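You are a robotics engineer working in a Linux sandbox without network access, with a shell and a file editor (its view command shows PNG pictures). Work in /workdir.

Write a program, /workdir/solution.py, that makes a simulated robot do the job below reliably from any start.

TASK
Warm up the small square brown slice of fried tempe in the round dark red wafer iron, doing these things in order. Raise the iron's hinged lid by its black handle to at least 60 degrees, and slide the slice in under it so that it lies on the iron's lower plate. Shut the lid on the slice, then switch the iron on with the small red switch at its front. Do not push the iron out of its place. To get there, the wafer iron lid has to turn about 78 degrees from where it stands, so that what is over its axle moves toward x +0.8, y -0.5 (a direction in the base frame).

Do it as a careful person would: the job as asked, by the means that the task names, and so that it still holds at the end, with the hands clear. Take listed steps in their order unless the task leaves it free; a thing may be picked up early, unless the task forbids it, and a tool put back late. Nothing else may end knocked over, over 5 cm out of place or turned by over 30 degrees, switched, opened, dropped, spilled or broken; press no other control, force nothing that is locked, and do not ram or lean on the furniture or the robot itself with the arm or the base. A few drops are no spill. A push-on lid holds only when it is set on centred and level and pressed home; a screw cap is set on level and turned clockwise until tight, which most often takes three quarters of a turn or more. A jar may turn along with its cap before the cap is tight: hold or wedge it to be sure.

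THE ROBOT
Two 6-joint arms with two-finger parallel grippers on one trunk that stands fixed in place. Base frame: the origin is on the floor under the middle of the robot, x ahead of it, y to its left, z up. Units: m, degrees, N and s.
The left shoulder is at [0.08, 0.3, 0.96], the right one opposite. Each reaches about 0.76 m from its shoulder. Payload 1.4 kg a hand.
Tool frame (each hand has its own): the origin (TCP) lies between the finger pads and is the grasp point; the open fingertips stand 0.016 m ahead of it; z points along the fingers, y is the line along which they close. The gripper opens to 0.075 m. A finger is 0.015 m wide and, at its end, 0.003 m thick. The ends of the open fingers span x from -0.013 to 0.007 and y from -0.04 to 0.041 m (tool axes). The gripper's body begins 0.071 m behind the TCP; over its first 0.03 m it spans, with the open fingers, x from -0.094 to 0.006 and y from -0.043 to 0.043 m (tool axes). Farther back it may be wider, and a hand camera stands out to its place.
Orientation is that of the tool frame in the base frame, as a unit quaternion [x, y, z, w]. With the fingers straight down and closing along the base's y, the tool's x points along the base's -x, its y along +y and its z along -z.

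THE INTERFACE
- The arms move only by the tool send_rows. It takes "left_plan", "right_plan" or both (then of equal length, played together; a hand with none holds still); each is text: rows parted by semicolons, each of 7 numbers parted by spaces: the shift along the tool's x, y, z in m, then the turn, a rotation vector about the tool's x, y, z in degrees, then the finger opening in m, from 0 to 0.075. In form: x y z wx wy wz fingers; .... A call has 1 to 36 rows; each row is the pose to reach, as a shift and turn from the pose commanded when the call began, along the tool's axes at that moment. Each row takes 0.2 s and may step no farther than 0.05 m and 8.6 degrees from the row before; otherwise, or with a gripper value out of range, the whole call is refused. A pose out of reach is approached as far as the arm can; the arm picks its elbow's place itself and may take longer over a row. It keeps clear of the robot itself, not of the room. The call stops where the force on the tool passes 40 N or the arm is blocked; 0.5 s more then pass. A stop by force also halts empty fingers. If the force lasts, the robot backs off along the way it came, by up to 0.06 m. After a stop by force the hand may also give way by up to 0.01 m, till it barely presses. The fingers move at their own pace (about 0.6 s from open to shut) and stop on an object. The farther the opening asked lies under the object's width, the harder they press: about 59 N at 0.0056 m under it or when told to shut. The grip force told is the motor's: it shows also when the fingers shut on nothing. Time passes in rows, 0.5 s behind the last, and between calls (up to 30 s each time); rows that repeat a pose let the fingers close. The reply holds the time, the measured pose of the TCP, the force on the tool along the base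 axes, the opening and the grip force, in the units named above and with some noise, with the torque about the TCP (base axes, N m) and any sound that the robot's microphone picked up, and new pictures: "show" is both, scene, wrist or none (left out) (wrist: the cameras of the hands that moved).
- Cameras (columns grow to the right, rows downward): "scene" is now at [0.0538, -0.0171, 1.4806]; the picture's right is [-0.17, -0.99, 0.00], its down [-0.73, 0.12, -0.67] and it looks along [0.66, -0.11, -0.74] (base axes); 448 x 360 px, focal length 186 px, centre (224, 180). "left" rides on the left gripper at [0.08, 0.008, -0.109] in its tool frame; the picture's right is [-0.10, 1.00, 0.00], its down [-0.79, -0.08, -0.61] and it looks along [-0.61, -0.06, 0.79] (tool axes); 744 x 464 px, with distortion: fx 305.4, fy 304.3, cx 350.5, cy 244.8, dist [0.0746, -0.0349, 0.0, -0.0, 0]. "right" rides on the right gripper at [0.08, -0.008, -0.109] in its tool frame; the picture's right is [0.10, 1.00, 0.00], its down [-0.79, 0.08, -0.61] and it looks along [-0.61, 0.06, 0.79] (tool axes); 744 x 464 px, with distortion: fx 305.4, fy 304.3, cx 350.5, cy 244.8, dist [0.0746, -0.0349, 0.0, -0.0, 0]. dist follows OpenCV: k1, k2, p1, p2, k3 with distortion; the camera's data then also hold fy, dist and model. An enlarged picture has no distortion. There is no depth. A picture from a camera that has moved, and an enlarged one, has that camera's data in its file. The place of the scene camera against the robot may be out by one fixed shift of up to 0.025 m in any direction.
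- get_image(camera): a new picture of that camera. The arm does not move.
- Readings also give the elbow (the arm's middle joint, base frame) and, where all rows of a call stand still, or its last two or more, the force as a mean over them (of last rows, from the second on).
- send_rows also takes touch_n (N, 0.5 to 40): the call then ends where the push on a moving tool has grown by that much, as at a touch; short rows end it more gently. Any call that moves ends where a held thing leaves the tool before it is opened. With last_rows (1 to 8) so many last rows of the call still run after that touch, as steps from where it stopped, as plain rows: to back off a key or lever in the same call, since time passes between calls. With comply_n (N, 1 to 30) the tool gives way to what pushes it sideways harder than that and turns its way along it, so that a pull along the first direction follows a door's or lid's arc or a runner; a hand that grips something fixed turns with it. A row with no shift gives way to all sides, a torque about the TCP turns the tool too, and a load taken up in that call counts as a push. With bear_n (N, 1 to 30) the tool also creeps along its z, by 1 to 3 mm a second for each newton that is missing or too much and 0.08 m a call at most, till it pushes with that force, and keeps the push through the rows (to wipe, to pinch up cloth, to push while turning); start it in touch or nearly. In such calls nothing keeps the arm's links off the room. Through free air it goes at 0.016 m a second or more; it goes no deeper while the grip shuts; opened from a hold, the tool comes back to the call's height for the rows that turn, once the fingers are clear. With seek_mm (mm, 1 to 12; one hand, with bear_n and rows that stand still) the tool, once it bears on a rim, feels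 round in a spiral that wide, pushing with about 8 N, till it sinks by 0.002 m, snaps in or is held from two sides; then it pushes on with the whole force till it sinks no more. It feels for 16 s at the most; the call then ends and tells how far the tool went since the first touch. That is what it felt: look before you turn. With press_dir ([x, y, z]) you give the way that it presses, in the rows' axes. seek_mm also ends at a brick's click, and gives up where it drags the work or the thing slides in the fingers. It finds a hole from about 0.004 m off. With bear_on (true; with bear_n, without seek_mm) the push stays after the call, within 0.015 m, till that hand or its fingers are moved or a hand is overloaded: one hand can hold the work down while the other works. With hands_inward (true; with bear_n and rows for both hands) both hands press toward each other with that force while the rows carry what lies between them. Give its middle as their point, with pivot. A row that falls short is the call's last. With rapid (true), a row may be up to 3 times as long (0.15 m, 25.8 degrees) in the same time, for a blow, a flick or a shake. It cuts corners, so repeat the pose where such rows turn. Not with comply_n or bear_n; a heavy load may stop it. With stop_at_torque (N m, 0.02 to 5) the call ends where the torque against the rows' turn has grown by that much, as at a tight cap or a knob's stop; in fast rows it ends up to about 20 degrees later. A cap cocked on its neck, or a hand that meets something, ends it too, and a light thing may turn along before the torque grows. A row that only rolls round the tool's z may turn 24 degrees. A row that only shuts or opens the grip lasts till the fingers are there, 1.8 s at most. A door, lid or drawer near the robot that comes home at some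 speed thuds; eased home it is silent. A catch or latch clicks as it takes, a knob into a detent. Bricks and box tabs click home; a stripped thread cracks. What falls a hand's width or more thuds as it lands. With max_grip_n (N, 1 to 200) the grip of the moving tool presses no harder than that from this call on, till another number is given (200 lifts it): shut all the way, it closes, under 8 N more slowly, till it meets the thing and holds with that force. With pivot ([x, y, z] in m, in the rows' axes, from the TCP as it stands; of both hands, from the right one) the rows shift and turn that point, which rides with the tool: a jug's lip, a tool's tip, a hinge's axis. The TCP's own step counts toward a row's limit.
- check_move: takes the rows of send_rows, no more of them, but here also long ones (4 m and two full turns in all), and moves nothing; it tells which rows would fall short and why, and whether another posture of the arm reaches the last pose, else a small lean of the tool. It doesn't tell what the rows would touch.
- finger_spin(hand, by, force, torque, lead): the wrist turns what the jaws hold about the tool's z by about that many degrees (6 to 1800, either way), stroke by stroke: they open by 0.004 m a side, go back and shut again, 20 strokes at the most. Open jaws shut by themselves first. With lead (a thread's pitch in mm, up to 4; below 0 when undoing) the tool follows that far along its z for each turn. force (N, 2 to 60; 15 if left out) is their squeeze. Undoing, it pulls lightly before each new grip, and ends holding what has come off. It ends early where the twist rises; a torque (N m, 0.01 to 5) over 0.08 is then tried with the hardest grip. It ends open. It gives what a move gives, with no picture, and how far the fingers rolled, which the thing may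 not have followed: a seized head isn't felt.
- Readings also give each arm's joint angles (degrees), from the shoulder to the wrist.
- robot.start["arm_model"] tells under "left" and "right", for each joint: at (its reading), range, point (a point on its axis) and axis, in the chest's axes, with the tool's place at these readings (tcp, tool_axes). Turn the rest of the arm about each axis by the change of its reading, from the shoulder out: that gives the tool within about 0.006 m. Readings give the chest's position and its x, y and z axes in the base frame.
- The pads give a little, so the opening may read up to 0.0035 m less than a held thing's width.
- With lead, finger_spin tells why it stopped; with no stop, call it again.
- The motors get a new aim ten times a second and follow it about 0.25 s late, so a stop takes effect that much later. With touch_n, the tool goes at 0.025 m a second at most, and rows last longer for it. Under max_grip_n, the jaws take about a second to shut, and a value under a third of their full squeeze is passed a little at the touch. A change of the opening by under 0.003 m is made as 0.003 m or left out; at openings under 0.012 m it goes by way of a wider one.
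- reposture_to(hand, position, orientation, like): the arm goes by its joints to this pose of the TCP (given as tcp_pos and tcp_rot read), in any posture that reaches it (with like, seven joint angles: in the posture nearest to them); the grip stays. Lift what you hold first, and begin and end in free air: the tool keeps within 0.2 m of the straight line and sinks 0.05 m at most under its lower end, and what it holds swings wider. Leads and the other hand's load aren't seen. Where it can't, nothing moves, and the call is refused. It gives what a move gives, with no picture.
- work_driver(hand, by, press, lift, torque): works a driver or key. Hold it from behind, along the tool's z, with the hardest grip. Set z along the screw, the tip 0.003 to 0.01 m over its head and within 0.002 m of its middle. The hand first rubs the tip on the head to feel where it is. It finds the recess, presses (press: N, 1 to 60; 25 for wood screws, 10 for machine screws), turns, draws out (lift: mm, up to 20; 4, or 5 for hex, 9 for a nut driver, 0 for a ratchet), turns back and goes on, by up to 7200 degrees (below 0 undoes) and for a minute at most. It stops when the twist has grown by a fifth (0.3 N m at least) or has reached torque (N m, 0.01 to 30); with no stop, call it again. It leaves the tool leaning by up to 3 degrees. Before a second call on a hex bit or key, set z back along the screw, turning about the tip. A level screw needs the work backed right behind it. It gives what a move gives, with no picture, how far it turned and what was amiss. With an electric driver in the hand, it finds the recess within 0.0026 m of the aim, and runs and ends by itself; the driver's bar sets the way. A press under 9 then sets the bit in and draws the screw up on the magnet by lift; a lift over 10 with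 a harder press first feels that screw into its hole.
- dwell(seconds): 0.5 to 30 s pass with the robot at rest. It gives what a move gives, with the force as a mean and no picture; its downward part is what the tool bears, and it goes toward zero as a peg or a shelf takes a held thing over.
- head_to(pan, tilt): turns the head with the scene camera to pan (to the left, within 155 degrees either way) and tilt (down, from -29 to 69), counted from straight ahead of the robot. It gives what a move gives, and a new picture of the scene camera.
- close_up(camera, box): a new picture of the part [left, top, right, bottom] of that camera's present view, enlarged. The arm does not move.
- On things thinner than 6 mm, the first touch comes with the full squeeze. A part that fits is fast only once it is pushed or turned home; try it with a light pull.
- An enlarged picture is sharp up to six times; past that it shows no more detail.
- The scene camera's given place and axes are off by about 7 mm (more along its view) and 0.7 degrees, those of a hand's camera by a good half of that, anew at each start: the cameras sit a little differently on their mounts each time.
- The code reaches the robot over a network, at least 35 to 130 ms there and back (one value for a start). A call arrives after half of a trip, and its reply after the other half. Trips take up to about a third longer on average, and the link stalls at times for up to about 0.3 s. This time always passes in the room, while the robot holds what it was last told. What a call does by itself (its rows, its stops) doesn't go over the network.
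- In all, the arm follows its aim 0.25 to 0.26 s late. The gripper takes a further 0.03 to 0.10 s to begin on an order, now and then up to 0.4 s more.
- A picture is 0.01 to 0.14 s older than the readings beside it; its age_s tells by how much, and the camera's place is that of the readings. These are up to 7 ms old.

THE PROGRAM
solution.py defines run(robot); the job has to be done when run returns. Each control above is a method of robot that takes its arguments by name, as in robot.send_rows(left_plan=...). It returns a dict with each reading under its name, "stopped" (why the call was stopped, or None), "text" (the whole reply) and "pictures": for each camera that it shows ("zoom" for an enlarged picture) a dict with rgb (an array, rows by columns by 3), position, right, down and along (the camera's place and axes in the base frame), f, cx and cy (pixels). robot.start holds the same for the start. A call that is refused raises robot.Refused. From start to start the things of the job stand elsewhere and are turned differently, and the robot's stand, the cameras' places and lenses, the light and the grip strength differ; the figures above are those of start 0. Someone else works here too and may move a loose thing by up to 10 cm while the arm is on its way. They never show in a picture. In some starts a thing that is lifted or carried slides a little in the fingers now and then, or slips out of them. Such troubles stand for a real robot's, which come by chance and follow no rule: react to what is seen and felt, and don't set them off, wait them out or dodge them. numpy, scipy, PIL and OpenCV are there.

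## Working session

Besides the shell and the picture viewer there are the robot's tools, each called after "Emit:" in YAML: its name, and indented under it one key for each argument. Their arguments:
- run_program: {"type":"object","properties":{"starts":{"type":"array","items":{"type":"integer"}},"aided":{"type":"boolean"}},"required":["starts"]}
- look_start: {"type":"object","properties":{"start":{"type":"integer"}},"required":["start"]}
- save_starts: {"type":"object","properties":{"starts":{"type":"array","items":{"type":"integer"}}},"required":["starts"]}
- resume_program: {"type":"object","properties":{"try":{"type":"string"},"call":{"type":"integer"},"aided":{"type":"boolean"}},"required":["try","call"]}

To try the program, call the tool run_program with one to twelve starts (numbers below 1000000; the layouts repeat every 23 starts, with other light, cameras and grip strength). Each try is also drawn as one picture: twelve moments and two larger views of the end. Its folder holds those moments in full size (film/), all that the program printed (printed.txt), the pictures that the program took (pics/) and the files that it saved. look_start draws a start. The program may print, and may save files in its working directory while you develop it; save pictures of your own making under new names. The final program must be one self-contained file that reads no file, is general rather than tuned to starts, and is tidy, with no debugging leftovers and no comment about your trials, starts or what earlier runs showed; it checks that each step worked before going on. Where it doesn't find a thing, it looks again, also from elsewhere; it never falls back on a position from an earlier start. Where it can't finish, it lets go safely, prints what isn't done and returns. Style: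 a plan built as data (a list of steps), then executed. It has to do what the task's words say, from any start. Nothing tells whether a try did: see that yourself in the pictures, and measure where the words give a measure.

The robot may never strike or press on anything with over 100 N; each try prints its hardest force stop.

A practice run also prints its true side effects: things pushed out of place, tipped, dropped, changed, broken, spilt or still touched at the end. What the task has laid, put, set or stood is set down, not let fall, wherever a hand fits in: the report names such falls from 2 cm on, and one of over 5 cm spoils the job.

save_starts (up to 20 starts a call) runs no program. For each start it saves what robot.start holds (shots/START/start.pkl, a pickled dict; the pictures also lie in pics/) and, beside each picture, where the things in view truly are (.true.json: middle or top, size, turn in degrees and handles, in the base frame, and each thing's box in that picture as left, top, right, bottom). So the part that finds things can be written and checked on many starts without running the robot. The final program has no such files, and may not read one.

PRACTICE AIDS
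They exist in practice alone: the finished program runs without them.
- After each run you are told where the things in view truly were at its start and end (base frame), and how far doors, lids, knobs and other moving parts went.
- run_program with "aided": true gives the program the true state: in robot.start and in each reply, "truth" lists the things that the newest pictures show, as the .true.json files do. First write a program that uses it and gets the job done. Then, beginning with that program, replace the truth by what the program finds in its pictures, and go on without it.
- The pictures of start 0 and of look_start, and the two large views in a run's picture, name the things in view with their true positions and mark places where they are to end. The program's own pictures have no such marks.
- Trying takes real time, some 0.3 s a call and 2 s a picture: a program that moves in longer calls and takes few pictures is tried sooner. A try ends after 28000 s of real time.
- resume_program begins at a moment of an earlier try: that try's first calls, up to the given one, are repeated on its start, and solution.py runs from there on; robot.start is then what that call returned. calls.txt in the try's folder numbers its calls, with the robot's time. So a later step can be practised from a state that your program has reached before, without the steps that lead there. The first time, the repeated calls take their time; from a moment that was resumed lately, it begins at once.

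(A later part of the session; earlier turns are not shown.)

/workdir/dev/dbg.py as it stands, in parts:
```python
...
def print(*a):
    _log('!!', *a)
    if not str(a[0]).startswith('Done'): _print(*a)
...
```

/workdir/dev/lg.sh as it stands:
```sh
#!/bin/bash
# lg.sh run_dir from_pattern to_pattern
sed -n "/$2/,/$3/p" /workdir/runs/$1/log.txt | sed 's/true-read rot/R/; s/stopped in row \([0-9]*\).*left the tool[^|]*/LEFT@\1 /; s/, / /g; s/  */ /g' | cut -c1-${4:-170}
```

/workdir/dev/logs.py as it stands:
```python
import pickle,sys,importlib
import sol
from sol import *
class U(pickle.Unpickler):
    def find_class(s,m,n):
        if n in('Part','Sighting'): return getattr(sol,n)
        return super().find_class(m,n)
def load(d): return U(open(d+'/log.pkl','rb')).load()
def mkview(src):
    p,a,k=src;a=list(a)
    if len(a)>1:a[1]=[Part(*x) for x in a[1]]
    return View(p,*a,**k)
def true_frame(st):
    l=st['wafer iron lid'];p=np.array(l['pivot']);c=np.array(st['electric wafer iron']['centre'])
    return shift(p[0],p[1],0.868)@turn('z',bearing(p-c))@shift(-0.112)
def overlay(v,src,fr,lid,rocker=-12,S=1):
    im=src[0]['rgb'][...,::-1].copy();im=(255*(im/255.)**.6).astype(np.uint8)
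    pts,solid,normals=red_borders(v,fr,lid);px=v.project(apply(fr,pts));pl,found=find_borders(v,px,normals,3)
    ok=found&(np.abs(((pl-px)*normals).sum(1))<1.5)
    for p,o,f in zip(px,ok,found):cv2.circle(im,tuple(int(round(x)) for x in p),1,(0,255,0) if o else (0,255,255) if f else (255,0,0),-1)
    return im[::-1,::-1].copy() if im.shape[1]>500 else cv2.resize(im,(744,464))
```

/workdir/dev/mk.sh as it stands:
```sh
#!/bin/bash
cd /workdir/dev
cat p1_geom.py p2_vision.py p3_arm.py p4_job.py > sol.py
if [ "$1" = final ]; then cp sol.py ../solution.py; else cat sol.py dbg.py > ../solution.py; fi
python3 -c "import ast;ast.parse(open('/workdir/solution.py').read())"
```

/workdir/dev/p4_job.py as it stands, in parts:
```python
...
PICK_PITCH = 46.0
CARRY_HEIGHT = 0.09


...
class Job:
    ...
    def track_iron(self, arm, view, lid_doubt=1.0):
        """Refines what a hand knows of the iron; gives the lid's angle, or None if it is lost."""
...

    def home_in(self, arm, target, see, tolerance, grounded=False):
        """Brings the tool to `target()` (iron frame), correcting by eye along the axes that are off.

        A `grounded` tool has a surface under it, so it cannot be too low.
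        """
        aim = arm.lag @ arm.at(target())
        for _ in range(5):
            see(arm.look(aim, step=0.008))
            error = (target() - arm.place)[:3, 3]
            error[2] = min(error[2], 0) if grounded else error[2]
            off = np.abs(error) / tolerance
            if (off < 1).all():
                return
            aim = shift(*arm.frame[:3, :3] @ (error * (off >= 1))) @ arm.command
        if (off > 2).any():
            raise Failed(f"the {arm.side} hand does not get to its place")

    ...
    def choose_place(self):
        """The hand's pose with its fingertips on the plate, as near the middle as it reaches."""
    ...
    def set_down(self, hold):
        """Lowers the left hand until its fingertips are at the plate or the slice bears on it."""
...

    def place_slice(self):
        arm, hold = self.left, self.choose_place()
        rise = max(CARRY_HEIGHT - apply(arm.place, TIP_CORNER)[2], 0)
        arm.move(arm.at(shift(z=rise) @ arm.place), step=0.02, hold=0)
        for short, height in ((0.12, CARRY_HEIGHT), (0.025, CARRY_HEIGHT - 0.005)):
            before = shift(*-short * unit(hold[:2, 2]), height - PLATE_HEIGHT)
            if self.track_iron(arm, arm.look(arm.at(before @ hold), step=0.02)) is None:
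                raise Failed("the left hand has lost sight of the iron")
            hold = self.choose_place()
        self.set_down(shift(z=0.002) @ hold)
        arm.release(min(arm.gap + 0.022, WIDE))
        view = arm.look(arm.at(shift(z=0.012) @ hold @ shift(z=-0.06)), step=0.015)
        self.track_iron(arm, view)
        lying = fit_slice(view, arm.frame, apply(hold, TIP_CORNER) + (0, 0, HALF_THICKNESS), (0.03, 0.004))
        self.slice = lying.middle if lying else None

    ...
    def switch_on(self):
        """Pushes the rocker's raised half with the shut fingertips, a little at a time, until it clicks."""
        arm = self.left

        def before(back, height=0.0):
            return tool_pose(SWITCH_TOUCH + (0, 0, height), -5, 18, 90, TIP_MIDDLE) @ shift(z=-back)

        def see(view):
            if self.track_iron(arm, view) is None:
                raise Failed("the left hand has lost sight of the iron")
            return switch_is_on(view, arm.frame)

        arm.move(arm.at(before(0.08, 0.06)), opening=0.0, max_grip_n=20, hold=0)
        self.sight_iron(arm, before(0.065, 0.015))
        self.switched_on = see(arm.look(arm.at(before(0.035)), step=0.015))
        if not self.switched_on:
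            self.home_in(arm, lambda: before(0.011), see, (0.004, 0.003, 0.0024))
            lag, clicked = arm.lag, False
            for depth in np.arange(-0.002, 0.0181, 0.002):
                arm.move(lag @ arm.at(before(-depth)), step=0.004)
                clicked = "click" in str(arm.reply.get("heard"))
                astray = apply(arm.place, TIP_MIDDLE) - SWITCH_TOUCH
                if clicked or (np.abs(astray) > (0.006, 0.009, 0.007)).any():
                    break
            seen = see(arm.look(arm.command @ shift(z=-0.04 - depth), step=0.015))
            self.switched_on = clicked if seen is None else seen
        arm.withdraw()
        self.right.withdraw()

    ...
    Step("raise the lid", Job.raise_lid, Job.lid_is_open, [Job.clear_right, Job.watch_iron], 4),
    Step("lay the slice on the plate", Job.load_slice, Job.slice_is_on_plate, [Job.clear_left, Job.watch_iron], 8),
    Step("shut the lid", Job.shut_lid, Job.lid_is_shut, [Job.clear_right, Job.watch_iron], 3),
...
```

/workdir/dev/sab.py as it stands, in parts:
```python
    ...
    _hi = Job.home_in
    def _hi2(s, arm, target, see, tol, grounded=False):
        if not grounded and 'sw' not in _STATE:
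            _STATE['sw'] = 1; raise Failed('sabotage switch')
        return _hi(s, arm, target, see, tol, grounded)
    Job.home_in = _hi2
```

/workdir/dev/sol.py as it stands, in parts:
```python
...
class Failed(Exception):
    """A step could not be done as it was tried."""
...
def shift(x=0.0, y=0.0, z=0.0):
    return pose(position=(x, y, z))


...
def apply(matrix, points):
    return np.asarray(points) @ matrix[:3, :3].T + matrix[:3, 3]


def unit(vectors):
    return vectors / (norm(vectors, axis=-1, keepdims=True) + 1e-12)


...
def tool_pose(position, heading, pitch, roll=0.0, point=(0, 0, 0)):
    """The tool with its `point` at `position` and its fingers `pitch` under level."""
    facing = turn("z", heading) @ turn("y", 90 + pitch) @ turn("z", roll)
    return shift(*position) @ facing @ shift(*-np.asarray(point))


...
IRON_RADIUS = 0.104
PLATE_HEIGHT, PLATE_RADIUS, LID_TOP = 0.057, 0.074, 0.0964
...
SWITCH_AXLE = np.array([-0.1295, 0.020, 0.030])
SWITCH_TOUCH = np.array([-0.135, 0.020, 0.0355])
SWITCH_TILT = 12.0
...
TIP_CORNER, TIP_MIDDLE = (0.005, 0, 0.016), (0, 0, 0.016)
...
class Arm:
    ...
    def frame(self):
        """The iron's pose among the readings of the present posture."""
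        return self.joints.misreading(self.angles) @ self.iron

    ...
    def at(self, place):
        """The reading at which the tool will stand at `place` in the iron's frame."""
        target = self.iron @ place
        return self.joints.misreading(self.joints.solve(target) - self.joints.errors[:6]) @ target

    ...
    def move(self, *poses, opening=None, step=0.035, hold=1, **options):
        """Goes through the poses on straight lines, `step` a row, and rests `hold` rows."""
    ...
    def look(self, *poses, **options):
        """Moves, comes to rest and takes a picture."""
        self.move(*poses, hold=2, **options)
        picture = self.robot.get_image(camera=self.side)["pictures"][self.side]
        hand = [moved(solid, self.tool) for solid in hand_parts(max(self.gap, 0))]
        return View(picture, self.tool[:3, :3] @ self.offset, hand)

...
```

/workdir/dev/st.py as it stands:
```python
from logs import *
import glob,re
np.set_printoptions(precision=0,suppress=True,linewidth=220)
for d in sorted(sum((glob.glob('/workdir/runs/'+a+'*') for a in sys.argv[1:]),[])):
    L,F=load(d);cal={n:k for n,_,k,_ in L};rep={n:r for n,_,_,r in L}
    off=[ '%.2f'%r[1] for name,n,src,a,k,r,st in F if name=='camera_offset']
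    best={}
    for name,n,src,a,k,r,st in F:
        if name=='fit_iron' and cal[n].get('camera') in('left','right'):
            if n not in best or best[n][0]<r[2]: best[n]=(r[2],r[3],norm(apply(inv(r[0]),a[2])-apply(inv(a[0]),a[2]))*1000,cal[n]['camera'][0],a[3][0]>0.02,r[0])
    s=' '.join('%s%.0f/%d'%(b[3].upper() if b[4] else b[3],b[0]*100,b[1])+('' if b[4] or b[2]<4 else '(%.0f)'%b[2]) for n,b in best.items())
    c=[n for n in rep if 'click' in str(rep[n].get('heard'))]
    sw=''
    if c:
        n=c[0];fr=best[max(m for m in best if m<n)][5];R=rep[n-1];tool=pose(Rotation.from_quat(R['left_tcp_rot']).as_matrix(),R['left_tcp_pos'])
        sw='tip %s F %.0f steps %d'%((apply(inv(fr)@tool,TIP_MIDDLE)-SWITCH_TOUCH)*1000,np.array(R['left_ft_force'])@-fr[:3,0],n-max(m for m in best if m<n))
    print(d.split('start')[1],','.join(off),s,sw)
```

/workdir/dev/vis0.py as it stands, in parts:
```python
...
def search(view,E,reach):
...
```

```bash
cd /workdir/dev; ./lg.sh 016_start121 "lid_is_open" "^#75" 210
```

```text
< lid_is_open True
!! Done: raise the lid.
 slice@25 [-112.8 160. 6. ] -> (array([-112.6 159.4 5.5]) 142 0.46) err [-1.1 0.6 -0.5] yaw 0
< find_slice 
#26 t43.5 l n9 [0.4336 0.1093 0.9996] F [-2.7 1.8 -1.0] o 0.075 0.1 q [ 25 6 100 35 82 -9] |lid 77.0 sw -12.0 sl [0.511 0.067 0.874]
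 iron@27 share 0.84 n 248 lid 75.6 tcp [-203.7 161.4 127.3] moved [9.2 2.4 2.2] R [-0.3 2.5 -1.8] pos [-1.7 5.1 -4.3]
 iron@27 share 0.83 n 244 lid 75.6 tcp [-203.8 161.3 127.6] moved [33.5 41.7 2.4] R [-0.2 2.5 -1.8] pos [-1.7 5.1 -4. ]
 iron@27 share 0.83 n 247 lid 75.6 tcp [-203.7 161.6 127.5] moved [-21.6 -31.9 2.3] R [-0.3 2.5 -1.8] pos [-1.5 5.3 -4.1]
 slice@27 [-110.9 159.7 6. ] -> (array([-109.3 158.6 4.1]) -40 0.38) err [ 2.3 -0.2 -1.9] yaw -1
< choose_grasp (np.float64(50.165099541844924) np.float64(46.0) 0.065)
#28 t47.8 l n11 [0.4668 0.0484 0.9447] F [-2.9 4.9 -0.6] o 0.065 0.1 q [ 41 29 82 44 129 54] |lid 77.0 sw -12.0 sl [0.511 0.067 0.874]
 slice@29 [-110.9 159.7 6. ] -> (array([-111.1 159.4 11.2]) 141 0.44) err [0.4 0.6 5.2] yaw -1
#30 t49.5 l n4 [0.4918 0.0579 0.9206] F [-4.1 3.2 0.4] o 0.065 0.1 q [ 38 33 82 38 129 51] |lid 77.0 sw -12.0 sl [0.511 0.067 0.874]
 slice@31 [-111.1 159.4 11.2] -> (array([-112.2 159.1 10.5]) 142 0.35) err [-0.7 0.3 4.5] yaw 1
#32 t51.5 l n6 [0.5082 0.0591 0.9009] F [-1.0 0.4 2.3] o 0.065 0.0 q [ 37 36 82 33 128 50] |lid 77.0 sw -12.0 sl [0.511 0.067 0.874]
 slice@33 [-112.2 159.1 10.5] -> (array([-110.6 160.1 8.5]) 143 0.42) err [1. 1.3 2.5] yaw 2
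#34 t53.0 l n3 [0.5089 0.059 0.8938] F [-1.2 -1.4 3.7] o 0.065 0.2 q [ 37 36 83 32 128 50] |lid 77.0 sw -12.0 sl [0.511 0.067 0.874]
 slice@35 [-110.6 160.1 8.5] -> (array([-110. 160.3 8.6]) 143 0.51) err [1.6 1.5 2.6] yaw 2
< home_in 
#36 t56.4 l n3 [0.5091 0.0592 0.8938] F [-2.5 0.9 1.3] o 0.0302 4.9 q [ 37 36 83 32 128 50] |lid 77.0 sw -12.0 sl [0.511 0.066 0.874]
#37 t57.7 l n3 [0.5091 0.0592 0.8939] F [-2.6 0.7 1.4] o 0.0302 5.4 q [ 37 36 83 32 128 50] |lid 77.0 sw -12.0 sl [0.511 0.066 0.874]
#38 t59.1 l n4 [0.5077 0.0603 0.9035] F [-3.2 2.9 -1.0] o 0.0302 5.0 q [ 37 36 80 36 128 50] |lid 77.0 sw -12.0 sl [0.509 0.068 0.883]
< pick_slice 
!! sabotage drop 0.071
#39 t60.4 l n3 [0.5061 0.0626 0.9473] F [-0.5 -1.3 -2.7] o 0.0302 4.4 q [ 37 36 71 47 128 50] |lid 77.0 sw -12.0 sl [0.508 0.069 0.926]
#40 t61.7 l n2 [0.5059 0.0622 0.9475] F [-0.3 0.1 -1.4] o 0.0503 0.1 q [ 37 36 71 47 128 50] |lid 77.0 sw -12.0 sl [0.508 0.071 0.874]
#41 t66.5 l n6 [0.5057 0.0618 0.9498] F [1.6 -1.6 -0.6] o 0.0 26.5 q [ 37 35 71 47 128 50] |lid 77.0 sw -12.0 sl [0.508 0.071 0.874]
#42 t67.7 l n3 [0.5057 0.0618 0.9498] F [1.1 -0.7 -0.7] o 0.0 26.9 q [ 37 35 71 47 128 50] |lid 77.0 sw -12.0 sl [0.508 0.071 0.874]
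!! the left hand lost its hold
#43 t69.2 l n3 [0.5059 0.0614 0.9501] F [2.5 -3.8 0.0] o 0.022 0.1 q [ 37 35 71 47 128 50] |lid 77.0 sw -12.0 sl [0.508 0.071 0.874]
#44 t70.6 l n4 [0.4593 0.042 0.9969] F [-0.1 0.3 -2.2] o 0.022 0.2 q [ 42 31 66 60 130 56] |lid 77.0 sw -12.0 sl [0.508 0.071 0.874]
#45 t73.5 l n11 [0.3647 0.3019 1.0597] F [1.9 0.0 0.7] o 0.022 0.1 q [ 0 -22 113 45 91 0] |lid 77.0 sw -12.0 sl [0.508 0.071 0.874]
 iron@46 share 0.95 n 574 lid 76.0 tcp [ 0.1 -0. -0.1] moved [ 0.1 -0. -0.1] R [ 0.1 -0. -0.2] pos [ 8.1 19.2 -7.7]
 slice@48 [-116.9 161. 6. ] -> (array([-117.4 160.7 5.5]) 144 0.54) err [-1.3 -0.1 -0.5] yaw -0
< find_slice 
#49 t77.6 l n8 [0.4358 0.1259 0.995] F [-3.6 1.1 -0.5] o 0.022 0.2 q [ 24 4 104 32 84 -10] |lid 77.0 sw -12.0 sl [0.508 0.071 0.874]
 iron@50 share 0.82 n 205 lid 76.2 tcp [-206.5 174.3 118.9] moved [ 2.9 -2.7 -3.4] R [-0.9 3.1 -1.6] pos [ 0.1 1.2 -8.1]
 iron@50 share 0.82 n 204 lid 76.2 tcp [-206.6 174.2 118.8] moved [22.1 15.8 -2.7] R [-0.9 3.1 -1.6] pos [-0. 1.2 -8.2]
 iron@50 share 0.82 n 205 lid 76.1 tcp [-206.4 174.4 118.9] moved [-15.2 -19.2 2.3] R [-0.9 3.1 -1.6] pos [ 0.2 1.2 -8.1]
 slice@50 [-117.6 158.2 6. ] -> (array([-108.9 155.9 -0.2]) 142 0.53) err [ 7.3 -4.9 -6.2] yaw -3
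< choose_grasp (np.float64(50.37835727444532) np.float64(46.0) 0.065)
#51 t81.9 l n11 [0.4593 0.0518 0.9484] F [-3.4 4.7 -1.0] o 0.0646 0.1 q [ 42 27 84 44 130 54] |lid 77.0 sw -12.0 sl [0.508 0.071 0.874]
 slice@52 [-117.6 158.2 6. ] -> (array([-111.9 158.7 6.8]) 144 0.44) err [ 4.2 -2.1 0.8] yaw -0
#53 t83.8 l n5 [0.4885 0.0596 0.9178] F [-3.6 2.6 -0.7] o 0.0646 0.1 q [ 39 32 83 38 130 51] |lid 77.0 sw -12.0 sl [0.508 0.071 0.874]
 slice@54 [-111.9 158.7 6.8] -> (array([-113.2 158.6 6. ]) 145 0.4) err [ 3. -2.2 -0. ] yaw 1
#55 t85.9 l n6 [0.5061 0.0627 0.901] F [-1.3 0.1 1.4] o 0.0646 0.0 q [ 37 35 83 33 129 49] |lid 77.0 sw -12.0 sl [0.508 0.071 0.874]
 slice@56 [-113.2 158.6 6. ] -> (array([-112.2 158.7 4.7]) 144 0.3) err [ 3.9 -2.1 -1.3] yaw 0
#57 t87.3 l n3 [0.5066 0.0617 0.8938] F [0.1 -0.8 1.7] o 0.0646 0.1 q [ 37 36 84 31 129 49] |lid 77.0 sw -12.0 sl [0.508 0.071 0.874]
 slice@58 [-112.2 158.7 4.7] -> (array([-113.5 157. 5.4]) 59 0.46) err [ 2.6 -3.8 -0.6] yaw -85
< home_in 
#59 t90.6 l n3 [0.5075 0.0608 0.8935] F [-2.1 2.0 1.0] o 0.0327 2.4 q [ 37 36 84 31 129 49] |lid 77.0 sw -12.0 sl [0.508 0.068 0.874]
#60 t91.8 l n3 [0.5075 0.0608 0.8935] F [-1.7 2.1 1.2] o 0.0325 2.5 q [ 37 36 84 31 129 49] |lid 77.0 sw -12.0 sl [0.508 0.068 0.874]
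#61 t93.3 l n4 [0.5038 0.0649 0.8992] F [-2.0 2.3 -2.3] o 0.0325 2.5 q [ 37 36 82 35 129 49] |lid 77.0 sw -12.0 sl [0.504 0.071 0.879]
< pick_slice 
#62 t94.8 l n4 [0.5009 0.0671 0.9728] F [-3.8 3.8 -4.8] o 0.0325 2.0 q [ 37 34 67 53 129 49] |lid 77.0 sw -12.0 sl [0.501 0.073 0.953]
#63 t98.4 l n12 [0.4425 -0.0365 0.973] F [1.4 -0.8 0.5] o 0.011 0.0 q [42 23 88 25 92 -1] LEFT@12 |lid 77.0 sw -12.0 sl [0.317 -0.027 0.075]
#64 t99.6 l n3 [0.4426 -0.0364 0.973] F [1.2 -0.1 0.9] o 0.0 9.9 q [42 23 88 25 92 -1] |lid 77.0 sw -12.0 sl [0.402 -0.022 0.006]
#65 t100.9 l n3 [0.4426 -0.0364 0.973] F [1.1 1.1 0.9] o 0.0 10.1 q [42 23 88 25 92 -1] |lid 77.0 sw -12.0 sl [0.402 -0.022 0.006]
!! the left hand lost its hold
#66 t102.3 l n3 [0.4425 -0.0365 0.973] F [1.9 -1.4 1.4] o 0.022 0.1 q [42 23 88 25 92 -1] |lid 77.0 sw -12.0 sl [0.402 -0.022 0.006]
#67 t103.8 l n4 [0.4059 -0.0066 1.0227] F [3.5 -1.8 1.0] o 0.022 0.0 q [42 11 91 33 92 -1] |lid 77.0 sw -12.0 sl [0.402 -0.022 0.006]
#68 t106.6 l n11 [0.3617 0.299 1.0584] F [1.2 -2.0 -0.5] o 0.022 0.1 q [ 0 -23 114 44 90 0] |lid 77.0 sw -12.0 sl [0.402 -0.022 0.006]
 iron@69 share 0.95 n 575 lid 75.9 tcp [ 0.1 -0. -0.1] moved [ 0.1 -0. -0.1] R [ 0.1 -0. -0.2] pos [ 8.1 19.2 -7.7]
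 slice@73 [151.9 367.7 6. ] -> None 
 slice@77 [159.9 362. 6. ] -> None 
 slice@79 [142.8 378.2 6. ] -> None 
 slice@81 [127.9 389.7 6. ] -> None 
 slice@83 [137.5 363.6 6. ] -> None 
 slice@85 [146.3 336.1 6. ] -> None 
 slice@85 [122.5 380.6 6. ] -> None 
 slice@89 [157.4 372.2 6. ] -> None 
!! the slice is not to be seen
#90 t118.7 l n3 [0.3618 0.2988 1.0583] F [1.1 0.6 0.1] o 0.0441 0.1 q [ 0 -23 114 44 90 0] |lid 77.0 sw -12.0 sl [0.402 -0.022 0.006]
 iron@91 share 0.95 n 558 lid 75.9 tcp [-0.1 -0.7 0.9] moved [-0.1 -0.7 0.9] R [ 0. -0.1 -0.2] pos [ 7.7 18.6 -6.9]
 slice@95 [152.4 367.4 6. ] -> None 
 slice@99 [160.5 361.8 6. ] -> None 
 slice@101 [141.9 379.3 6. ] -> None 
 slice@103 [127.8 390.3 6. ] -> None 
 slice@105 [137. 363.2 6. ] -> None 
 slice@107 [122.5 380.6 6. ] -> None 
 slice@111 [157.8 372.1 6. ] -> None 
!! the slice is not to be seen
#112 t130.9 l n3 [0.3618 0.2991 1.0583] F [1.4 -0.5 -0.7] o 0.0659 0.1 q [ 0 -23 114 44 90 0] |lid 77.0 sw -12.0 sl [0.402 -0.022 0.006]
 iron@113 share 0.94 n 555 lid 75.9 tcp [-0.1 0. 0.1] moved [-0.1 0. 0.1] R [-0. -0. -0.2] pos [ 7.7 18.6 -6.8]
 slice@117 [152.2 367.6 6. ] -> None 
 slice@121 [160.5 362. 6. ] -> None 
 slice@123 [142.8 378.6 6. ] -> None 
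 slice@125 [128.5 390.8 6. ] -> None 
 slice@127 [140.3 363.5 6. ] -> None 
 slice@129 [146. 336.4 6. ] -> None 
 slice@129 [122.5 380.6 6. ] -> None 
 slice@133 [158.1 372. 6. ] -> None 
!! the slice is not to be seen
#134 t143.4 l n3 [0.3618 0.2987 1.0583] F [0.6 0.3 -0.5] o 0.075 0.0 q [ 0 -23 114 44 90 0] |lid 77.0 sw -12.0 sl [0.402 -0.022 0.006]
 iron@135 share 0.95 n 556 lid 75.9 tcp [ 0.1 -0. -0.1] moved [ 0.1 -0. -0.1] R [ 0. -0.1 -0.2] pos [ 7.8 18.6 -6.9]
 slice@139 [152.3 367.2 6. ] -> None 
 slice@143 [160.4 362.1 6. ] -> None 
 slice@145 [144.7 377.3 6. ] -> None 
 slice@147 [129.1 388.6 6. ] -> None 
 slice@149 [144.5 362.4 6. ] -> None 
 slice@151 [148.4 334.6 6. ] -> None 
 slice@151 [123. 381.1 6. ] -> None 
 slice@155 [157.9 372. 6. ] -> None 
!! the slice is not to be seen
#156 t155.6 l n3 [0.3618 0.2987 1.0583] F [0.2 -0.8 -0.4] o 0.075 0.1 q [ 0 -23 114 44 90 0] |lid 77.0 sw -12.0 sl [0.402 -0.022 0.006]
 iron@157 share 0.94 n 556 lid 75.9 tcp [-0.1 -0. 0. ] moved [-0.1 -0. 0. ] R [-0. -0.1 -0.2] pos [ 7.6 18.6 -6.9]
 slice@161 [152.3 367.4 6. ] -> None 
 slice@165 [160.3 361.8 6. ] -> None 
 slice@167 [142. 378.9 6. ] -> None 
 slice@169 [127.8 390.2 6. ] -> None 
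 slice@171 [136.5 361.9 6. ] -> None 
 slice@173 [148.4 333.4 6. ] -> None 
 slice@173 [123. 381. 6.] -> None 
 slice@177 [158.3 371.7 6. ] -> None 
!! the slice is not to be seen
#178 t167.7 l n3 [0.3618 0.2987 1.0583] F [0.7 0.3 0.0] o 0.075 0.1 q [ 0 -23 114 44 90 0] |lid 77.0 sw -12.0 sl [0.402 -0.022 0.006]
 iron@179 share 0.95 n 556 lid 75.9 tcp [ 0.1 -0. 0. ] moved [ 0.1 -0. 0. ] R [-0. -0. -0.2] pos [ 7.7 18.6 -6.8]
 slice@183 [152. 367.4 6. ] -> None 
 slice@187 [160.2 361.9 6. ] -> None 
 slice@189 [142. 378.8 6. ] -> None 
 slice@191 [127.5 389.7 6. ] -> None 
 slice@193 [136.2 361.3 6. ] -> None 
 slice@195 [122.6 380.7 6. ] -> None 
 slice@199 [157.7 372.2 6. ] -> None 
!! the slice is not to be seen
#200 t179.8 l n3 [0.3618 0.2987 1.0583] F [0.0 -0.7 -0.8] o 0.075 0.1 q [ 0 -23 114 44 90 0] |lid 77.0 sw -12.0 sl [0.402 -0.022 0.006]
 iron@201 share 0.95 n 559 lid 75.9 tcp [-0.1 -0.1 -0. ] moved [-0.1 -0.1 -0. ] R [-0.1 -0. -0.3] pos [ 7.6 18.6 -6.9]
#202 t181.5 l n3 [0.3618 0.2987 1.0583] F [0.8 -0.2 -1.1] o 0.075 0.0 q [ 0 -23 114 44 90 0] |lid 77.0 sw -12.0 sl [0.402 -0.022 0.006]
#203 t182.8 r n3 [0.5769 -0.1726 1.1916] F [-0.6 0.0 0.0] o 0.0502 0.0 q [ -2 19 82 -14 26 -9] |lid 77.0 sw -12.0 sl [0.402 -0.022 0.006]
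#204 t184.4 r n4 [0.5463 -0.236 1.185] F [6.3 -0.6 2.2] o 0.0502 0.0 q [-11 13 90 -17 17 -8] |lid 77.0 sw -12.0 sl [0.402 -0.022 0.006]
#205 t187.9 r n14 [0.3612 -0.2978 1.0591] F [2.8 0.0 1.8] o 0.0502 0.1 q [ 0 -23 114 44 90 0] |lid 77.0 sw -12.0 sl [0.402 -0.022 0.006]
!! Not done: lay the slice on the plate; shut the lid; switch the iron on.
```

```bash
cd /workdir/dev; cat > cy.py <<'E'
import sys,re,glob
for d in sorted(sum((glob.glob('/workdir/runs/'+a+'*') for a in sys.argv[1:]),[])):
    L=open(d+'/log.txt').read().splitlines()
    idx=[i for i,l in enumerate(L) if l.startswith('< pick_slice')]
    for i in idx:
        out=[];last=None
        for l in L[i-2:]:
            if l.startswith('< set_down') or l.startswith('!!'): break
            m=re.search(r' l n\d+ (\[.*?\]).* o ([\d.]+) ([\d.]+) .* sl (\[.*?\])',l)
            if m:
                p=eval(m.group(1));s=eval(m.group(4))
                out.append('g%.1f/%.1f dz%.0f'%(float(m.group(2))*1000,float(m.group(3)),(p[2]-s[2])*1000))
            m=re.search(r'iron@(\d+) share ([\d.]+).*moved (\[.*?\])',l)
            if m and m.group(1)!=last: last=m.group(1);out.append('<%s %s>'%(m.group(2),re.sub(r'\s+',' ',m.group(3))))
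        print(d.split('/')[-1],' '.join(out[:1]+[o for o in out[1:] if o[0]=='<']+out[-1:]))
E
python3 cy.py 013 014 015 016; ls ../runs/016_start121
```

```text
013_start0 g29.7/6.2 dz26 <0.80 [ 4.1 5.9 -2.3]> <0.86 [-2.3 -0.2 0.3]> <0.85 [-3.3 -2. 0.1]> g29.7/6.4 dz32
013_start17 g30.1/2.1 dz24 <0.81 [ 7.9 8. -4.1]> <0.77 [-5.4 -0.2 1.3]> <0.78 [-5.8 -2.3 -1.2]> g30.1/2.8 dz35
013_start19 g31.9/2.9 dz16 <0.78 [-6.1 1.1 -0.4]> <0.87 [-3.4 -0.6 -1.3]> <0.84 [-0.5 -1.3 -0.2]> g31.9/3.1 dz21
013_start3 g26.5/6.6 dz4 <0.78 [-2.2 -1.9 -4.8]> <0.84 [-0.5 -2.8 -3.2]> <0.77 [ 3.5 -0.4 -4.4]> g26.5/6.1 dz5
013_start7 g28.1/4.8 dz9 <0.81 [-1.2 2.6 -4.7]> <0.74 [-0.2 2.6 -3.3]> <0.82 [1.3 0.2 0. ]> g28.1/5.4 dz13
013_start8 g30.2/2.7 dz9 <0.83 [-4.6 -3.2 -5.3]> <0.88 [-1.8 -3.8 -1.6]> <0.87 [-0.3 -2.4 0.1]> g30.2/2.6 dz12
014_start101 g27.9/4.3 dz20 <0.91 [ 0.7 0.7 -3.5]> <0.86 [-0.9 0.2 -0.1]> <0.87 [-0.4 0.1 0. ]> g27.9/4.5 dz24
014_start102 g31.2/4.5 dz16 <0.83 [ 2.1 3.8 -2.6]> <0.77 [-2.1 -1.5 2. ]> <0.82 [ 0.4 -0.2 0.6]> g31.2/4.5 dz17
014_start103 g28.2/4.4 dz27 <0.76 [-1.6 3.6 -4.9]> <0.83 [-2.1 0.8 0.4]> <0.83 [-3.1 -4.2 -0.2]> g28.2/4.4 dz32
014_start104 g26.3/6.6 dz13 <0.81 [ 3.7 2.9 -1.9]> <0.78 [ 0.2 1.9 -2. ]> <0.81 [1.9 0.2 0.2]> g26.3/5.3 dz15
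014_start105 g30.9/4.1 dz-1 <0.83 [-5.9 -3.2 -4.8]> <0.77 [ 0.5 -2.4 -4.9]> <0.81 [10.2 7.6 -6.2]> g30.9/4.4 dz3
014_start106 g29.8/2.4 dz16 <0.85 [-1.1 0.5 -0.8]> <0.79 [-1.6 -3.4 0.9]> <0.76 [-0.1 -2.5 0.5]> g29.8/2.4 dz18
014_start107 g31.5/2.5 dz18 <0.82 [ 0.4 2. -7.7]> <0.87 [-1.5 -0.9 -0.7]> <0.83 [-0.2 -1. 0.3]> g31.5/3.2 dz22
014_start108 g31.2/4.2 dz21 <0.86 [-0. 4. -7.6]> <0.89 [-1.7 -1.3 -0.1]> <0.89 [-0.1 -0.2 0.1]> g31.2/4.3 dz26
014_start110 g30.9/4.2 dz13 <0.76 [ 0.7 2.9 -4. ]> <0.82 [-0.1 0.2 -0.9]> <0.86 [ 0.7 -0.3 0.4]> g31.3/4.9 dz20
014_start112 g29.0/4.0 dz18 <0.79 [ 2.7 2.4 -4. ]> <0.85 [-1.8 0.1 0.2]> <0.89 [-0.3 0.1 -0.1]> g29.0/3.1 dz20
calls.txt
film
film.png
log.pkl
log.txt
pics
printed.txt
solution.pyTraceback (most recent call last):
  File "/workdir/dev/cy.py", line 3, in <module>
    L=open(d+'/log.txt').read().splitlines()
      ~~~~^^^^^^^^^^^^^^
FileNotFoundError: [Errno 2] No such file or directory: '/workdir/runs/015_start108/log.txt'
```

```bash
cd /workdir/dev; for r in 016_start119 016_start136 014_start106; do echo == $r; ./lg.sh $r "Done: shut" "iron_is_on False" 150 | grep -v "^ switch@" | awk '/iron@/{if($1==p)next;p=$1}{print}' | sed 's/|lid [-0-9.]* //; s/ sl \[.*//; s/o 0.0 [0-9.]* //; s/ R \[.*//' | tail -26 | head -20; done
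```

```text
== 016_start119
#96 t154.6 l n17 [0.3817 0.0968 0.989] F [-0.7 1.8 2.8] q [ 36 -16 158 -36 84 -90] sw -12.0
#97 t156.0 l n4 [0.3956 0.086 0.9427] F [-0.6 0.8 2.5] q [ 36 2 160 -55 84 -90] sw -12.0
 iron@98 share 0.79 n 208 lid -0.3 tcp [-213. 25.8 77.3] moved [-2.1 -1.3 -2.4]
#99 t158.3 l n5 [0.4173 0.0682 0.9169] F [-1.8 1.7 3.4] q [ 36 13 154 -59 84 -90] sw -12.0
 iron@100 share 0.78 n 201 lid -0.5 tcp [-183.8 23.5 52.9] moved [ 1.7 -0.4 2.5]
#101 t160.6 l n6 [0.4368 0.0531 0.9099] F [-1.9 1.1 1.8] q [ 36 20 149 -63 84 -89] sw -12.0
 iron@102 share 0.73 n 122 lid -0.6 tcp [-159.1 23. 44.5] moved [0.7 0.7 0.1]
< home_in 
#103 t162.4 l n4 [0.442 0.0481 0.9077] F [-0.8 2.3 2.1] q [ 37 22 147 -63 85 -90] sw -12.0
#104 t163.4 l n2 [0.4434 0.0468 0.9057] F [-1.2 2.7 2.2] q [ 37 22 147 -63 85 -89] sw -12.0
#105 t164.4 l n2 [0.4436 0.0466 0.9058] F [-2.7 2.6 2.1] q [ 37 22 147 -63 85 -89] sw -11.7
#106 t165.4 l n2 [0.4438 0.0466 0.9054] F [-5.1 4.0 2.8] q [ 37 23 147 -63 85 -89] sw -11.6
#107 t166.4 l n2 [0.4441 0.0466 0.9048] F [-6.2 4.8 4.1] q [ 37 23 147 -63 85 -90] sw -11.4
#108 t167.4 l n2 [0.4447 0.0466 0.9039] F [-8.0 6.2 4.6] q [ 37 23 147 -63 86 -90] sw -11.2
#109 t168.3 l n2 [0.4453 0.0468 0.9028] F [-9.4 6.3 4.6] q [ 37 23 146 -64 86 -90] sw -11.5
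#110 t169.3 l n2 [0.4458 0.0467 0.9018] F [-12.1 8.1 4.2] q [ 37 24 146 -64 86 -90] sw -11.6
#111 t170.3 l n2 [0.4463 0.0471 0.9009] F [-14.1 8.2 6.0] q [ 37 24 146 -64 86 -90] sw -11.5
#112 t171.3 l n2 [0.4512 0.0463 0.8994] F [-9.7 6.7 3.7] q [ 37 25 145 -63 87 -90] sw -12.0
#113 t173.1 l n6 [0.416 0.071 0.9129] F [1.3 -1.6 -2.7] q [ 37 15 155 -64 85 -90] sw -12.0
 iron@114 share 0.75 n 168 lid -0.4 tcp [-191.6 21.2 49.2] moved [-5.4 -4.8 0.3]
== 016_start136
 iron@96 share 0.95 n 250 lid -0.5 tcp [-0.4 0.1 0.3] moved [-0.4 0.1 0.3]
#97 t149.3 r n9 [0.5199 -0.1161 1.0319] F [-4.5 -2.2 -3.1] o 0.0499 0.1 q [20 21 76 40 84 -6] sw -12.0
#98 t152.2 r n11 [0.5288 -0.1104 0.9861] F [1.1 -0.9 7.0] o 0.0499 0.1 q [20 20 88 25 84 -6] sw -12.0
#99 t156.0 l n16 [0.344 0.0344 1.0019] F [-0.9 3.4 3.0] q [ 60 -8 151 -39 117 -81] sw -12.0
#100 t157.4 l n4 [0.3553 0.0212 0.9549] F [-1.3 -0.6 1.4] q [ 59 7 152 -55 116 -82] sw -12.0
 iron@101 share 0.82 n 225 lid -0.3 tcp [-212.9 24.6 74.8] moved [-1.6 1.1 -4.1]
#102 t160.3 l n5 [0.381 0.0072 0.9334] F [-2.7 1.9 2.2] q [ 56 15 147 -56 112 -84] sw -12.0
 iron@103 share 0.78 n 213 lid -0.5 tcp [-183.4 24. 54.6] moved [ 0.8 -0.2 2.3]
#104 t162.4 l n6 [0.3987 -0.0045 0.9217] F [-2.2 2.1 1.7] q [ 55 22 143 -60 111 -84] sw -12.0
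 iron@105 share 0.74 n 136 lid -0.7 tcp [-161.9 21.7 41.1] moved [ 0.8 -0.2 -0.4]
#106 t163.9 l n3 [0.3989 -0.0044 0.9219] F [-1.4 1.0 -0.9] q [ 55 22 143 -60 111 -84] sw -12.0
 iron@107 share 0.72 n 134 lid -0.8 tcp [-161.4 21.5 40.9] moved [ 0.3 -0.3 -0.5]
#108 t165.4 l n3 [0.3989 -0.0039 0.9218] F [-1.1 -0.4 -1.7] q [ 55 22 143 -60 111 -84] sw -12.0
 iron@109 share 0.72 n 134 lid -0.8 tcp [-161.4 21.7 40.3] moved [ 0.3 -0.3 -0.5]
#110 t166.9 l n3 [0.399 -0.0046 0.9258] F [0.2 1.0 -2.8] q [ 55 21 143 -59 111 -84] sw -12.0
 iron@111 share 0.70 n 126 lid -0.8 tcp [-161.3 21.7 44.6] moved [-0.5 0.6 0.3]
< home_in 
#112 t168.9 l n4 [0.4066 -0.0096 0.9301] F [-2.9 2.8 2.1] q [ 54 22 141 -58 111 -85] sw -12.0
#113 t170.5 l n5 [0.3785 0.0083 0.933] F [2.4 -1.6 -1.9] q [ 57 16 148 -57 114 -84] sw -12.0
 iron@114 share 0.79 n 222 lid -0.5 tcp [-185.5 26.3 54.1] moved [-0.2 2.4 1.1]
== 014_start106
!! Done: shut the lid.
#60 t100.6 l n17 [0.3837 0.1052 1.0] F [-1.2 3.2 1.1] q [ 38 -18 157 -33 90 -90] sw -12.0
#61 t102.0 l n4 [0.3973 0.0943 0.9531] F [-1.6 -0.2 2.3] q [ 38 -1 160 -53 90 -90] sw -12.0
 iron@62 share 0.78 n 228 lid -0.1 tcp [-206.3 33.1 78.5] moved [2.6 0.8 0.5]
#63 t105.1 l n5 [0.4125 0.0766 0.9274] F [-1.1 1.8 1.5] q [ 39 11 156 -61 92 -90] sw -12.0
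 iron@64 share 0.70 n 210 lid -0.3 tcp [-182.3 26.3 53.2] moved [2.7 0.8 2.1]
#65 t107.1 l n5 [0.4302 0.0629 0.922] F [-0.6 2.8 2.2] q [ 39 18 151 -66 92 -89] sw -12.0
 iron@66 share 0.63 n 158 lid -0.5 tcp [-159.7 23.9 45.7] moved [ 0.8 0.4 -0.2]
#67 t109.0 l n3 [0.4303 0.061 0.9183] F [-0.6 2.3 2.2] q [ 40 19 151 -67 93 -89] sw -12.0
 iron@68 share 0.64 n 156 lid -0.5 tcp [-158.2 22.4 41.8] moved [ 0.6 0.1 -0.2]
#69 t110.8 l n3 [0.4303 0.061 0.9185] F [-0.1 1.0 -0.6] q [ 40 19 151 -67 93 -89] sw -12.0
 iron@70 share 0.67 n 163 lid -0.5 tcp [-158. 22.4 41.7] moved [ 0.2 -0.1 -0.2]
#71 t112.9 l n3 [0.4302 0.0612 0.9187] F [0.4 0.0 -2.5] q [ 40 19 151 -66 93 -89] sw -12.0
 iron@72 share 0.65 n 158 lid -0.5 tcp [-158.6 22.3 41.8] moved [-0.2 -0.2 -0.1]
#73 t114.8 l n3 [0.4302 0.061 0.9207] F [0.0 0.5 -2.5] q [ 40 19 151 -66 93 -89] sw -12.0
 iron@74 share 0.64 n 156 lid -0.6 tcp [-158.2 21.9 44. ] moved [ 0.3 -0.4 0.2]
< home_in 
#75 t116.8 l n3 [0.4351 0.0574 0.9244] F [-1.0 1.5 1.4] q [ 40 19 150 -64 93 -89] sw -12.0
#76 t118.4 l n5 [0.4072 0.0781 0.9299] F [3.1 -0.9 -1.6] q [ 40 11 157 -64 94 -89] sw -12.0
 iron@77 share 0.66 n 204 lid -0.2 tcp [-187.7 25.1 54.4] moved [-1.4 0.1 -0.3]
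```

```bash
cd /workdir/dev; python3 st.py 013 014 016_start116 016_start119 016_start120 016_start136 | awk '{printf "%s ",$1; f=0; for(i=1;i<=NF;i++){if($i=="tip")f=1; if(f)printf "%s ",$i}; print ""}'
cat > lay.py <<'E'
import json,glob,numpy as np
for s in range(23):
    T={}
    for f in glob.glob(f'/workdir/shots/{s}/pics/*.true.json'):
        d=json.load(open(f)); d=d if isinstance(d,list) else d.get('things',d)
        for t in d: T[t['name']]=t
    c=np.array(T['electric wafer iron']['centre']);p=np.array(T['wafer iron lid']['pivot']);a=np.arctan2(*(p-c)[1::-1])
    R=np.array([[np.cos(a),np.sin(a)],[-np.sin(a),np.cos(a)]]);o=p[:2]-0.112*R[0]
    oth=[(n,(R@(np.array(t['centre'][:2])-o)).round(2).tolist()) for n,t in T.items() if 'centre' in t and 'iron' not in n and 'tempe' not in n and np.linalg.norm(np.array(t['centre'][:2])-o)<0.36]
    print(s,o.round(2),round(np.degrees(a)),(R@(np.array(T['fried tempe slice']['centre'][:2])-o)).round(2),oth)
E
python3 lay.py
```

```text
0 tip [1. 0. 1.] F 8 steps 5 
17 tip [ 1. -0. 4.] F 6 steps 4 
19 tip [0. 0. 3.] F 9 steps 4 
3 tip [ 0. -1. 6.] F 8 steps 3 
7 tip [1. 0. 1.] F 7 steps 5 
8 tip [ 0. -1. 2.] F 7 steps 4 
101 tip [ 1. 1. -2.] F 9 steps 6 
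102 tip [ 1. -0. 4.] F 5 steps 4 
103 tip [-0. -1. -1.] F 7 steps 5 
104 tip [ 1. -2. 4.] F 9 steps 4 
105 tip [ 1. -3. 5.] F 11 steps 5 
106 tip [ 1. -1. 3.] F 10 steps 5 
107 tip [1. 0. 3.] F 10 steps 5 
108 tip [1. 0. 2.] F 13 steps 6 
110 tip [ 1. -0. -0.] F 9 steps 6 
112 tip [-0. 1. 1.] F 8 steps 5 
116 tip [1. 0. 3.] F 7 steps 4 
119 tip [0. 1. 0.] F 8 steps 5 
120 tip [ 2. -0. -2.] F 9 steps 6 
136 tip [ 0. -1. 3.] F 7 steps 4 
0 [ 0.53 -0.15] -33 [-0.12  0.17] [('batter jug', [0.12, -0.26])]
1 [ 0.56 -0.07] -25 [-0.13  0.17] [('batter jug', [0.12, -0.26])]
2 [ 0.56 -0.04] -30 [-0.15  0.18] [('batter jug', [0.12, -0.26]), ('peanut mill crank', [0.07, 0.33])]
3 [ 0.56 -0.1 ] -28 [-0.15  0.16] [('batter jug', [0.12, -0.26]), ('peanut mill crank', [0.07, 0.33])]
4 [ 0.55 -0.06] -37 [-0.14  0.16] [('batter jug', [0.12, -0.26]), ('peanut mill crank', [0.06, 0.33])]
5 [ 0.56 -0.1 ] -26 [-0.14  0.16] [('batter jug', [0.12, -0.26])]
6 [ 0.53 -0.13] -29 [-0.11  0.16] [('batter jug', [0.12, -0.27])]
7 [ 0.57 -0.15] -31 [-0.11  0.16] [('batter jug', [0.12, -0.27])]
8 [ 0.57 -0.07] -25 [-0.13  0.17] [('batter jug', [0.12, -0.26])]
9 [ 0.58 -0.06] -24 [-0.15  0.17] [('batter jug', [0.12, -0.27])]
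10 [ 0.56 -0.02] -30 [-0.14  0.16] [('batter jug', [0.12, -0.26]), ('peanut mill crank', [0.06, 0.33])]
11 [ 0.54 -0.14] -28 [-0.12  0.18] [('batter jug', [0.12, -0.26])]
12 [ 0.55 -0.21] -36 [-0.12  0.16] [('batter jug', [0.12, -0.27])]
13 [ 0.54 -0.16] -30 [-0.15  0.18] [('batter jug', [0.12, -0.26])]
14 [ 0.56 -0.04] -31 [-0.11  0.17] [('batter jug', [0.12, -0.26]), ('peanut mill crank', [0.07, 0.33]), ('tray cupboard left door', [-0.27, 0.23])]
15 [ 0.56 -0.09] -27 [-0.13  0.17] [('batter jug', [0.12, -0.27])]
16 [ 0.54 -0.13] -29 [-0.12  0.18] [('batter jug', [0.12, -0.27])]
17 [ 0.61 -0.1 ] -32 [-0.14  0.15] [('batter jug', [0.12, -0.26])]
18 [ 0.56 -0.1 ] -24 [-0.14  0.16] [('batter jug', [0.12, -0.27])]
19 [ 0.52 -0.2 ] -35 [-0.13  0.18] [('batter jug', [0.12, -0.27])]
20 [ 0.55 -0.09] -27 [-0.11  0.16] [('batter jug', [0.12, -0.27])]
21 [ 0.54 -0.1 ] -28 [-0.16  0.18] [('batter jug', [0.12, -0.27])]
22 [ 0.55 -0.07] -24 [-0.12  0.18] [('batter jug', [0.12, -0.27])]
```

```bash
cd /workdir/dev; cp sol.py sol_v016.py; python3 - <<'E'
import re
p=open('p4_job.py').read()
def rep(a,b):
    global p
    assert p.count(a)==1,a
    p=p.replace(a,b)
rep('''    def home_in(self, arm, target, see, tolerance, grounded=False):
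        """Brings the tool to `target()` (iron frame), correcting by eye along the axes that are off.

        A `grounded` tool has a surface under it, so it cannot be too low.
        """
        aim = arm.lag @ arm.at(target())
        for _ in range(5):
            see(arm.look(aim, step=0.008))
''','''    def home_in(self, arm, target, see, tolerance, grounded=False, run_up=0.0):
        """Brings the tool to `target()` (iron frame), correcting by eye along the axes that are off.

        A `grounded` tool has a surface under it, so it cannot be too low.  With a `run_up` it comes
        from the iron's front each time, so that the joints' friction always holds it back alike.
        """
        aim = arm.lag @ arm.at(target())
        for _ in range(5):
            see(arm.look(shift(*-run_up * arm.frame[:3, 0]) @ aim, aim, step=0.008))
''')
rep('''            return tool_pose(SWITCH_TOUCH + (0, 0, height), -5, 18, 90, TIP_MIDDLE) @ shift(z=-back)
''','''            return tool_pose(SWITCH_TOUCH + (-back, 0, height), -5, 18, 90, TIP_MIDDLE)
''')
rep("before(0.08, 0.06)","before(0.075, 0.08)")
rep("before(0.065, 0.015)","before(0.062, 0.033)")
rep("before(0.035))","before(0.035, 0.008))")
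rep("(0.004, 0.003, 0.0024))","(0.004, 0.003, 0.002), run_up=0.022)")
rep('''        rise = max(CARRY_HEIGHT - apply(arm.place, TIP_CORNER)[2], 0)
        arm.move(arm.at(shift(z=rise) @ arm.place), step=0.02, hold=0)
        for short, height in ((0.12, CARRY_HEIGHT), (0.025, CARRY_HEIGHT - 0.005)):
            before = shift(*-short * unit(hold[:2, 2]), height - PLATE_HEIGHT)
            if self.track_iron(arm, arm.look(arm.at(before @ hold), step=0.02)) is None:
                raise Failed("the left hand has lost sight of the iron")
            hold = self.choose_place()
        self.set_down(shift(z=0.002) @ hold)
''','''        tip, aloft = apply(arm.place, TIP_CORNER), CARRY_HEIGHT - PLATE_HEIGHT
        arm.move(arm.at(shift(z=max(CARRY_HEIGHT - tip[2], 0)) @ arm.place), step=0.02, hold=0)
        if norm(tip[:2]) > IRON_RADIUS:
            self.track_iron(arm, arm.look(arm.at(shift(*0.165 * unit(tip[:2]), aloft) @ hold), step=0.02))
        over_plate = shift(*-0.02 * unit(hold[:2, 2]), aloft - 0.005) @ self.choose_place()
        if self.track_iron(arm, arm.look(arm.at(over_plate), step=0.02)) is None:
            raise Failed("the left hand has lost sight of the iron")
        hold = self.choose_place()
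        self.set_down(shift(z=0.002) @ hold)
''')
rep("CARRY_HEIGHT = 0.09\n","CARRY_HEIGHT = 0.095\n")
rep("Job.watch_iron], 8)","Job.watch_iron], 6)")
rep('''    def place_slice(self):
''','''    def place_slice(self):
        """Lifts the slice just over the rim's height, slides it in under the lid and lets go on the plate."""
''')
open('p4_job.py','w').write(p)
g=open('p1_geom.py').read().replace("SWITCH_TOUCH = np.array([-0.135, 0.020, 0.0355])","SWITCH_TOUCH = np.array([-0.135, 0.020, 0.037])")
open('p1_geom.py','w').write(g)
s=open('sab.py').read().replace("def _hi2(s, arm, target, see, tol, grounded=False):","def _hi2(s, arm, target, see, tol, grounded=False, **k):").replace("tol, grounded)\n","tol, grounded, **k)\n")
open('sab.py','w').write(s)
E
./mk.sh; tail -8 sab.py
```

```text
Arm._send = _send_sab
if 'switch' in _MODES:
    _hi = Job.home_in
    def _hi2(s, arm, target, see, tol, grounded=False, **k):
        if not grounded and 'sw' not in _STATE:
            _STATE['sw'] = 1; raise Failed('sabotage switch')
        return _hi(s, arm, target, see, tol, grounded, **k)
    Job.home_in = _hi2
```

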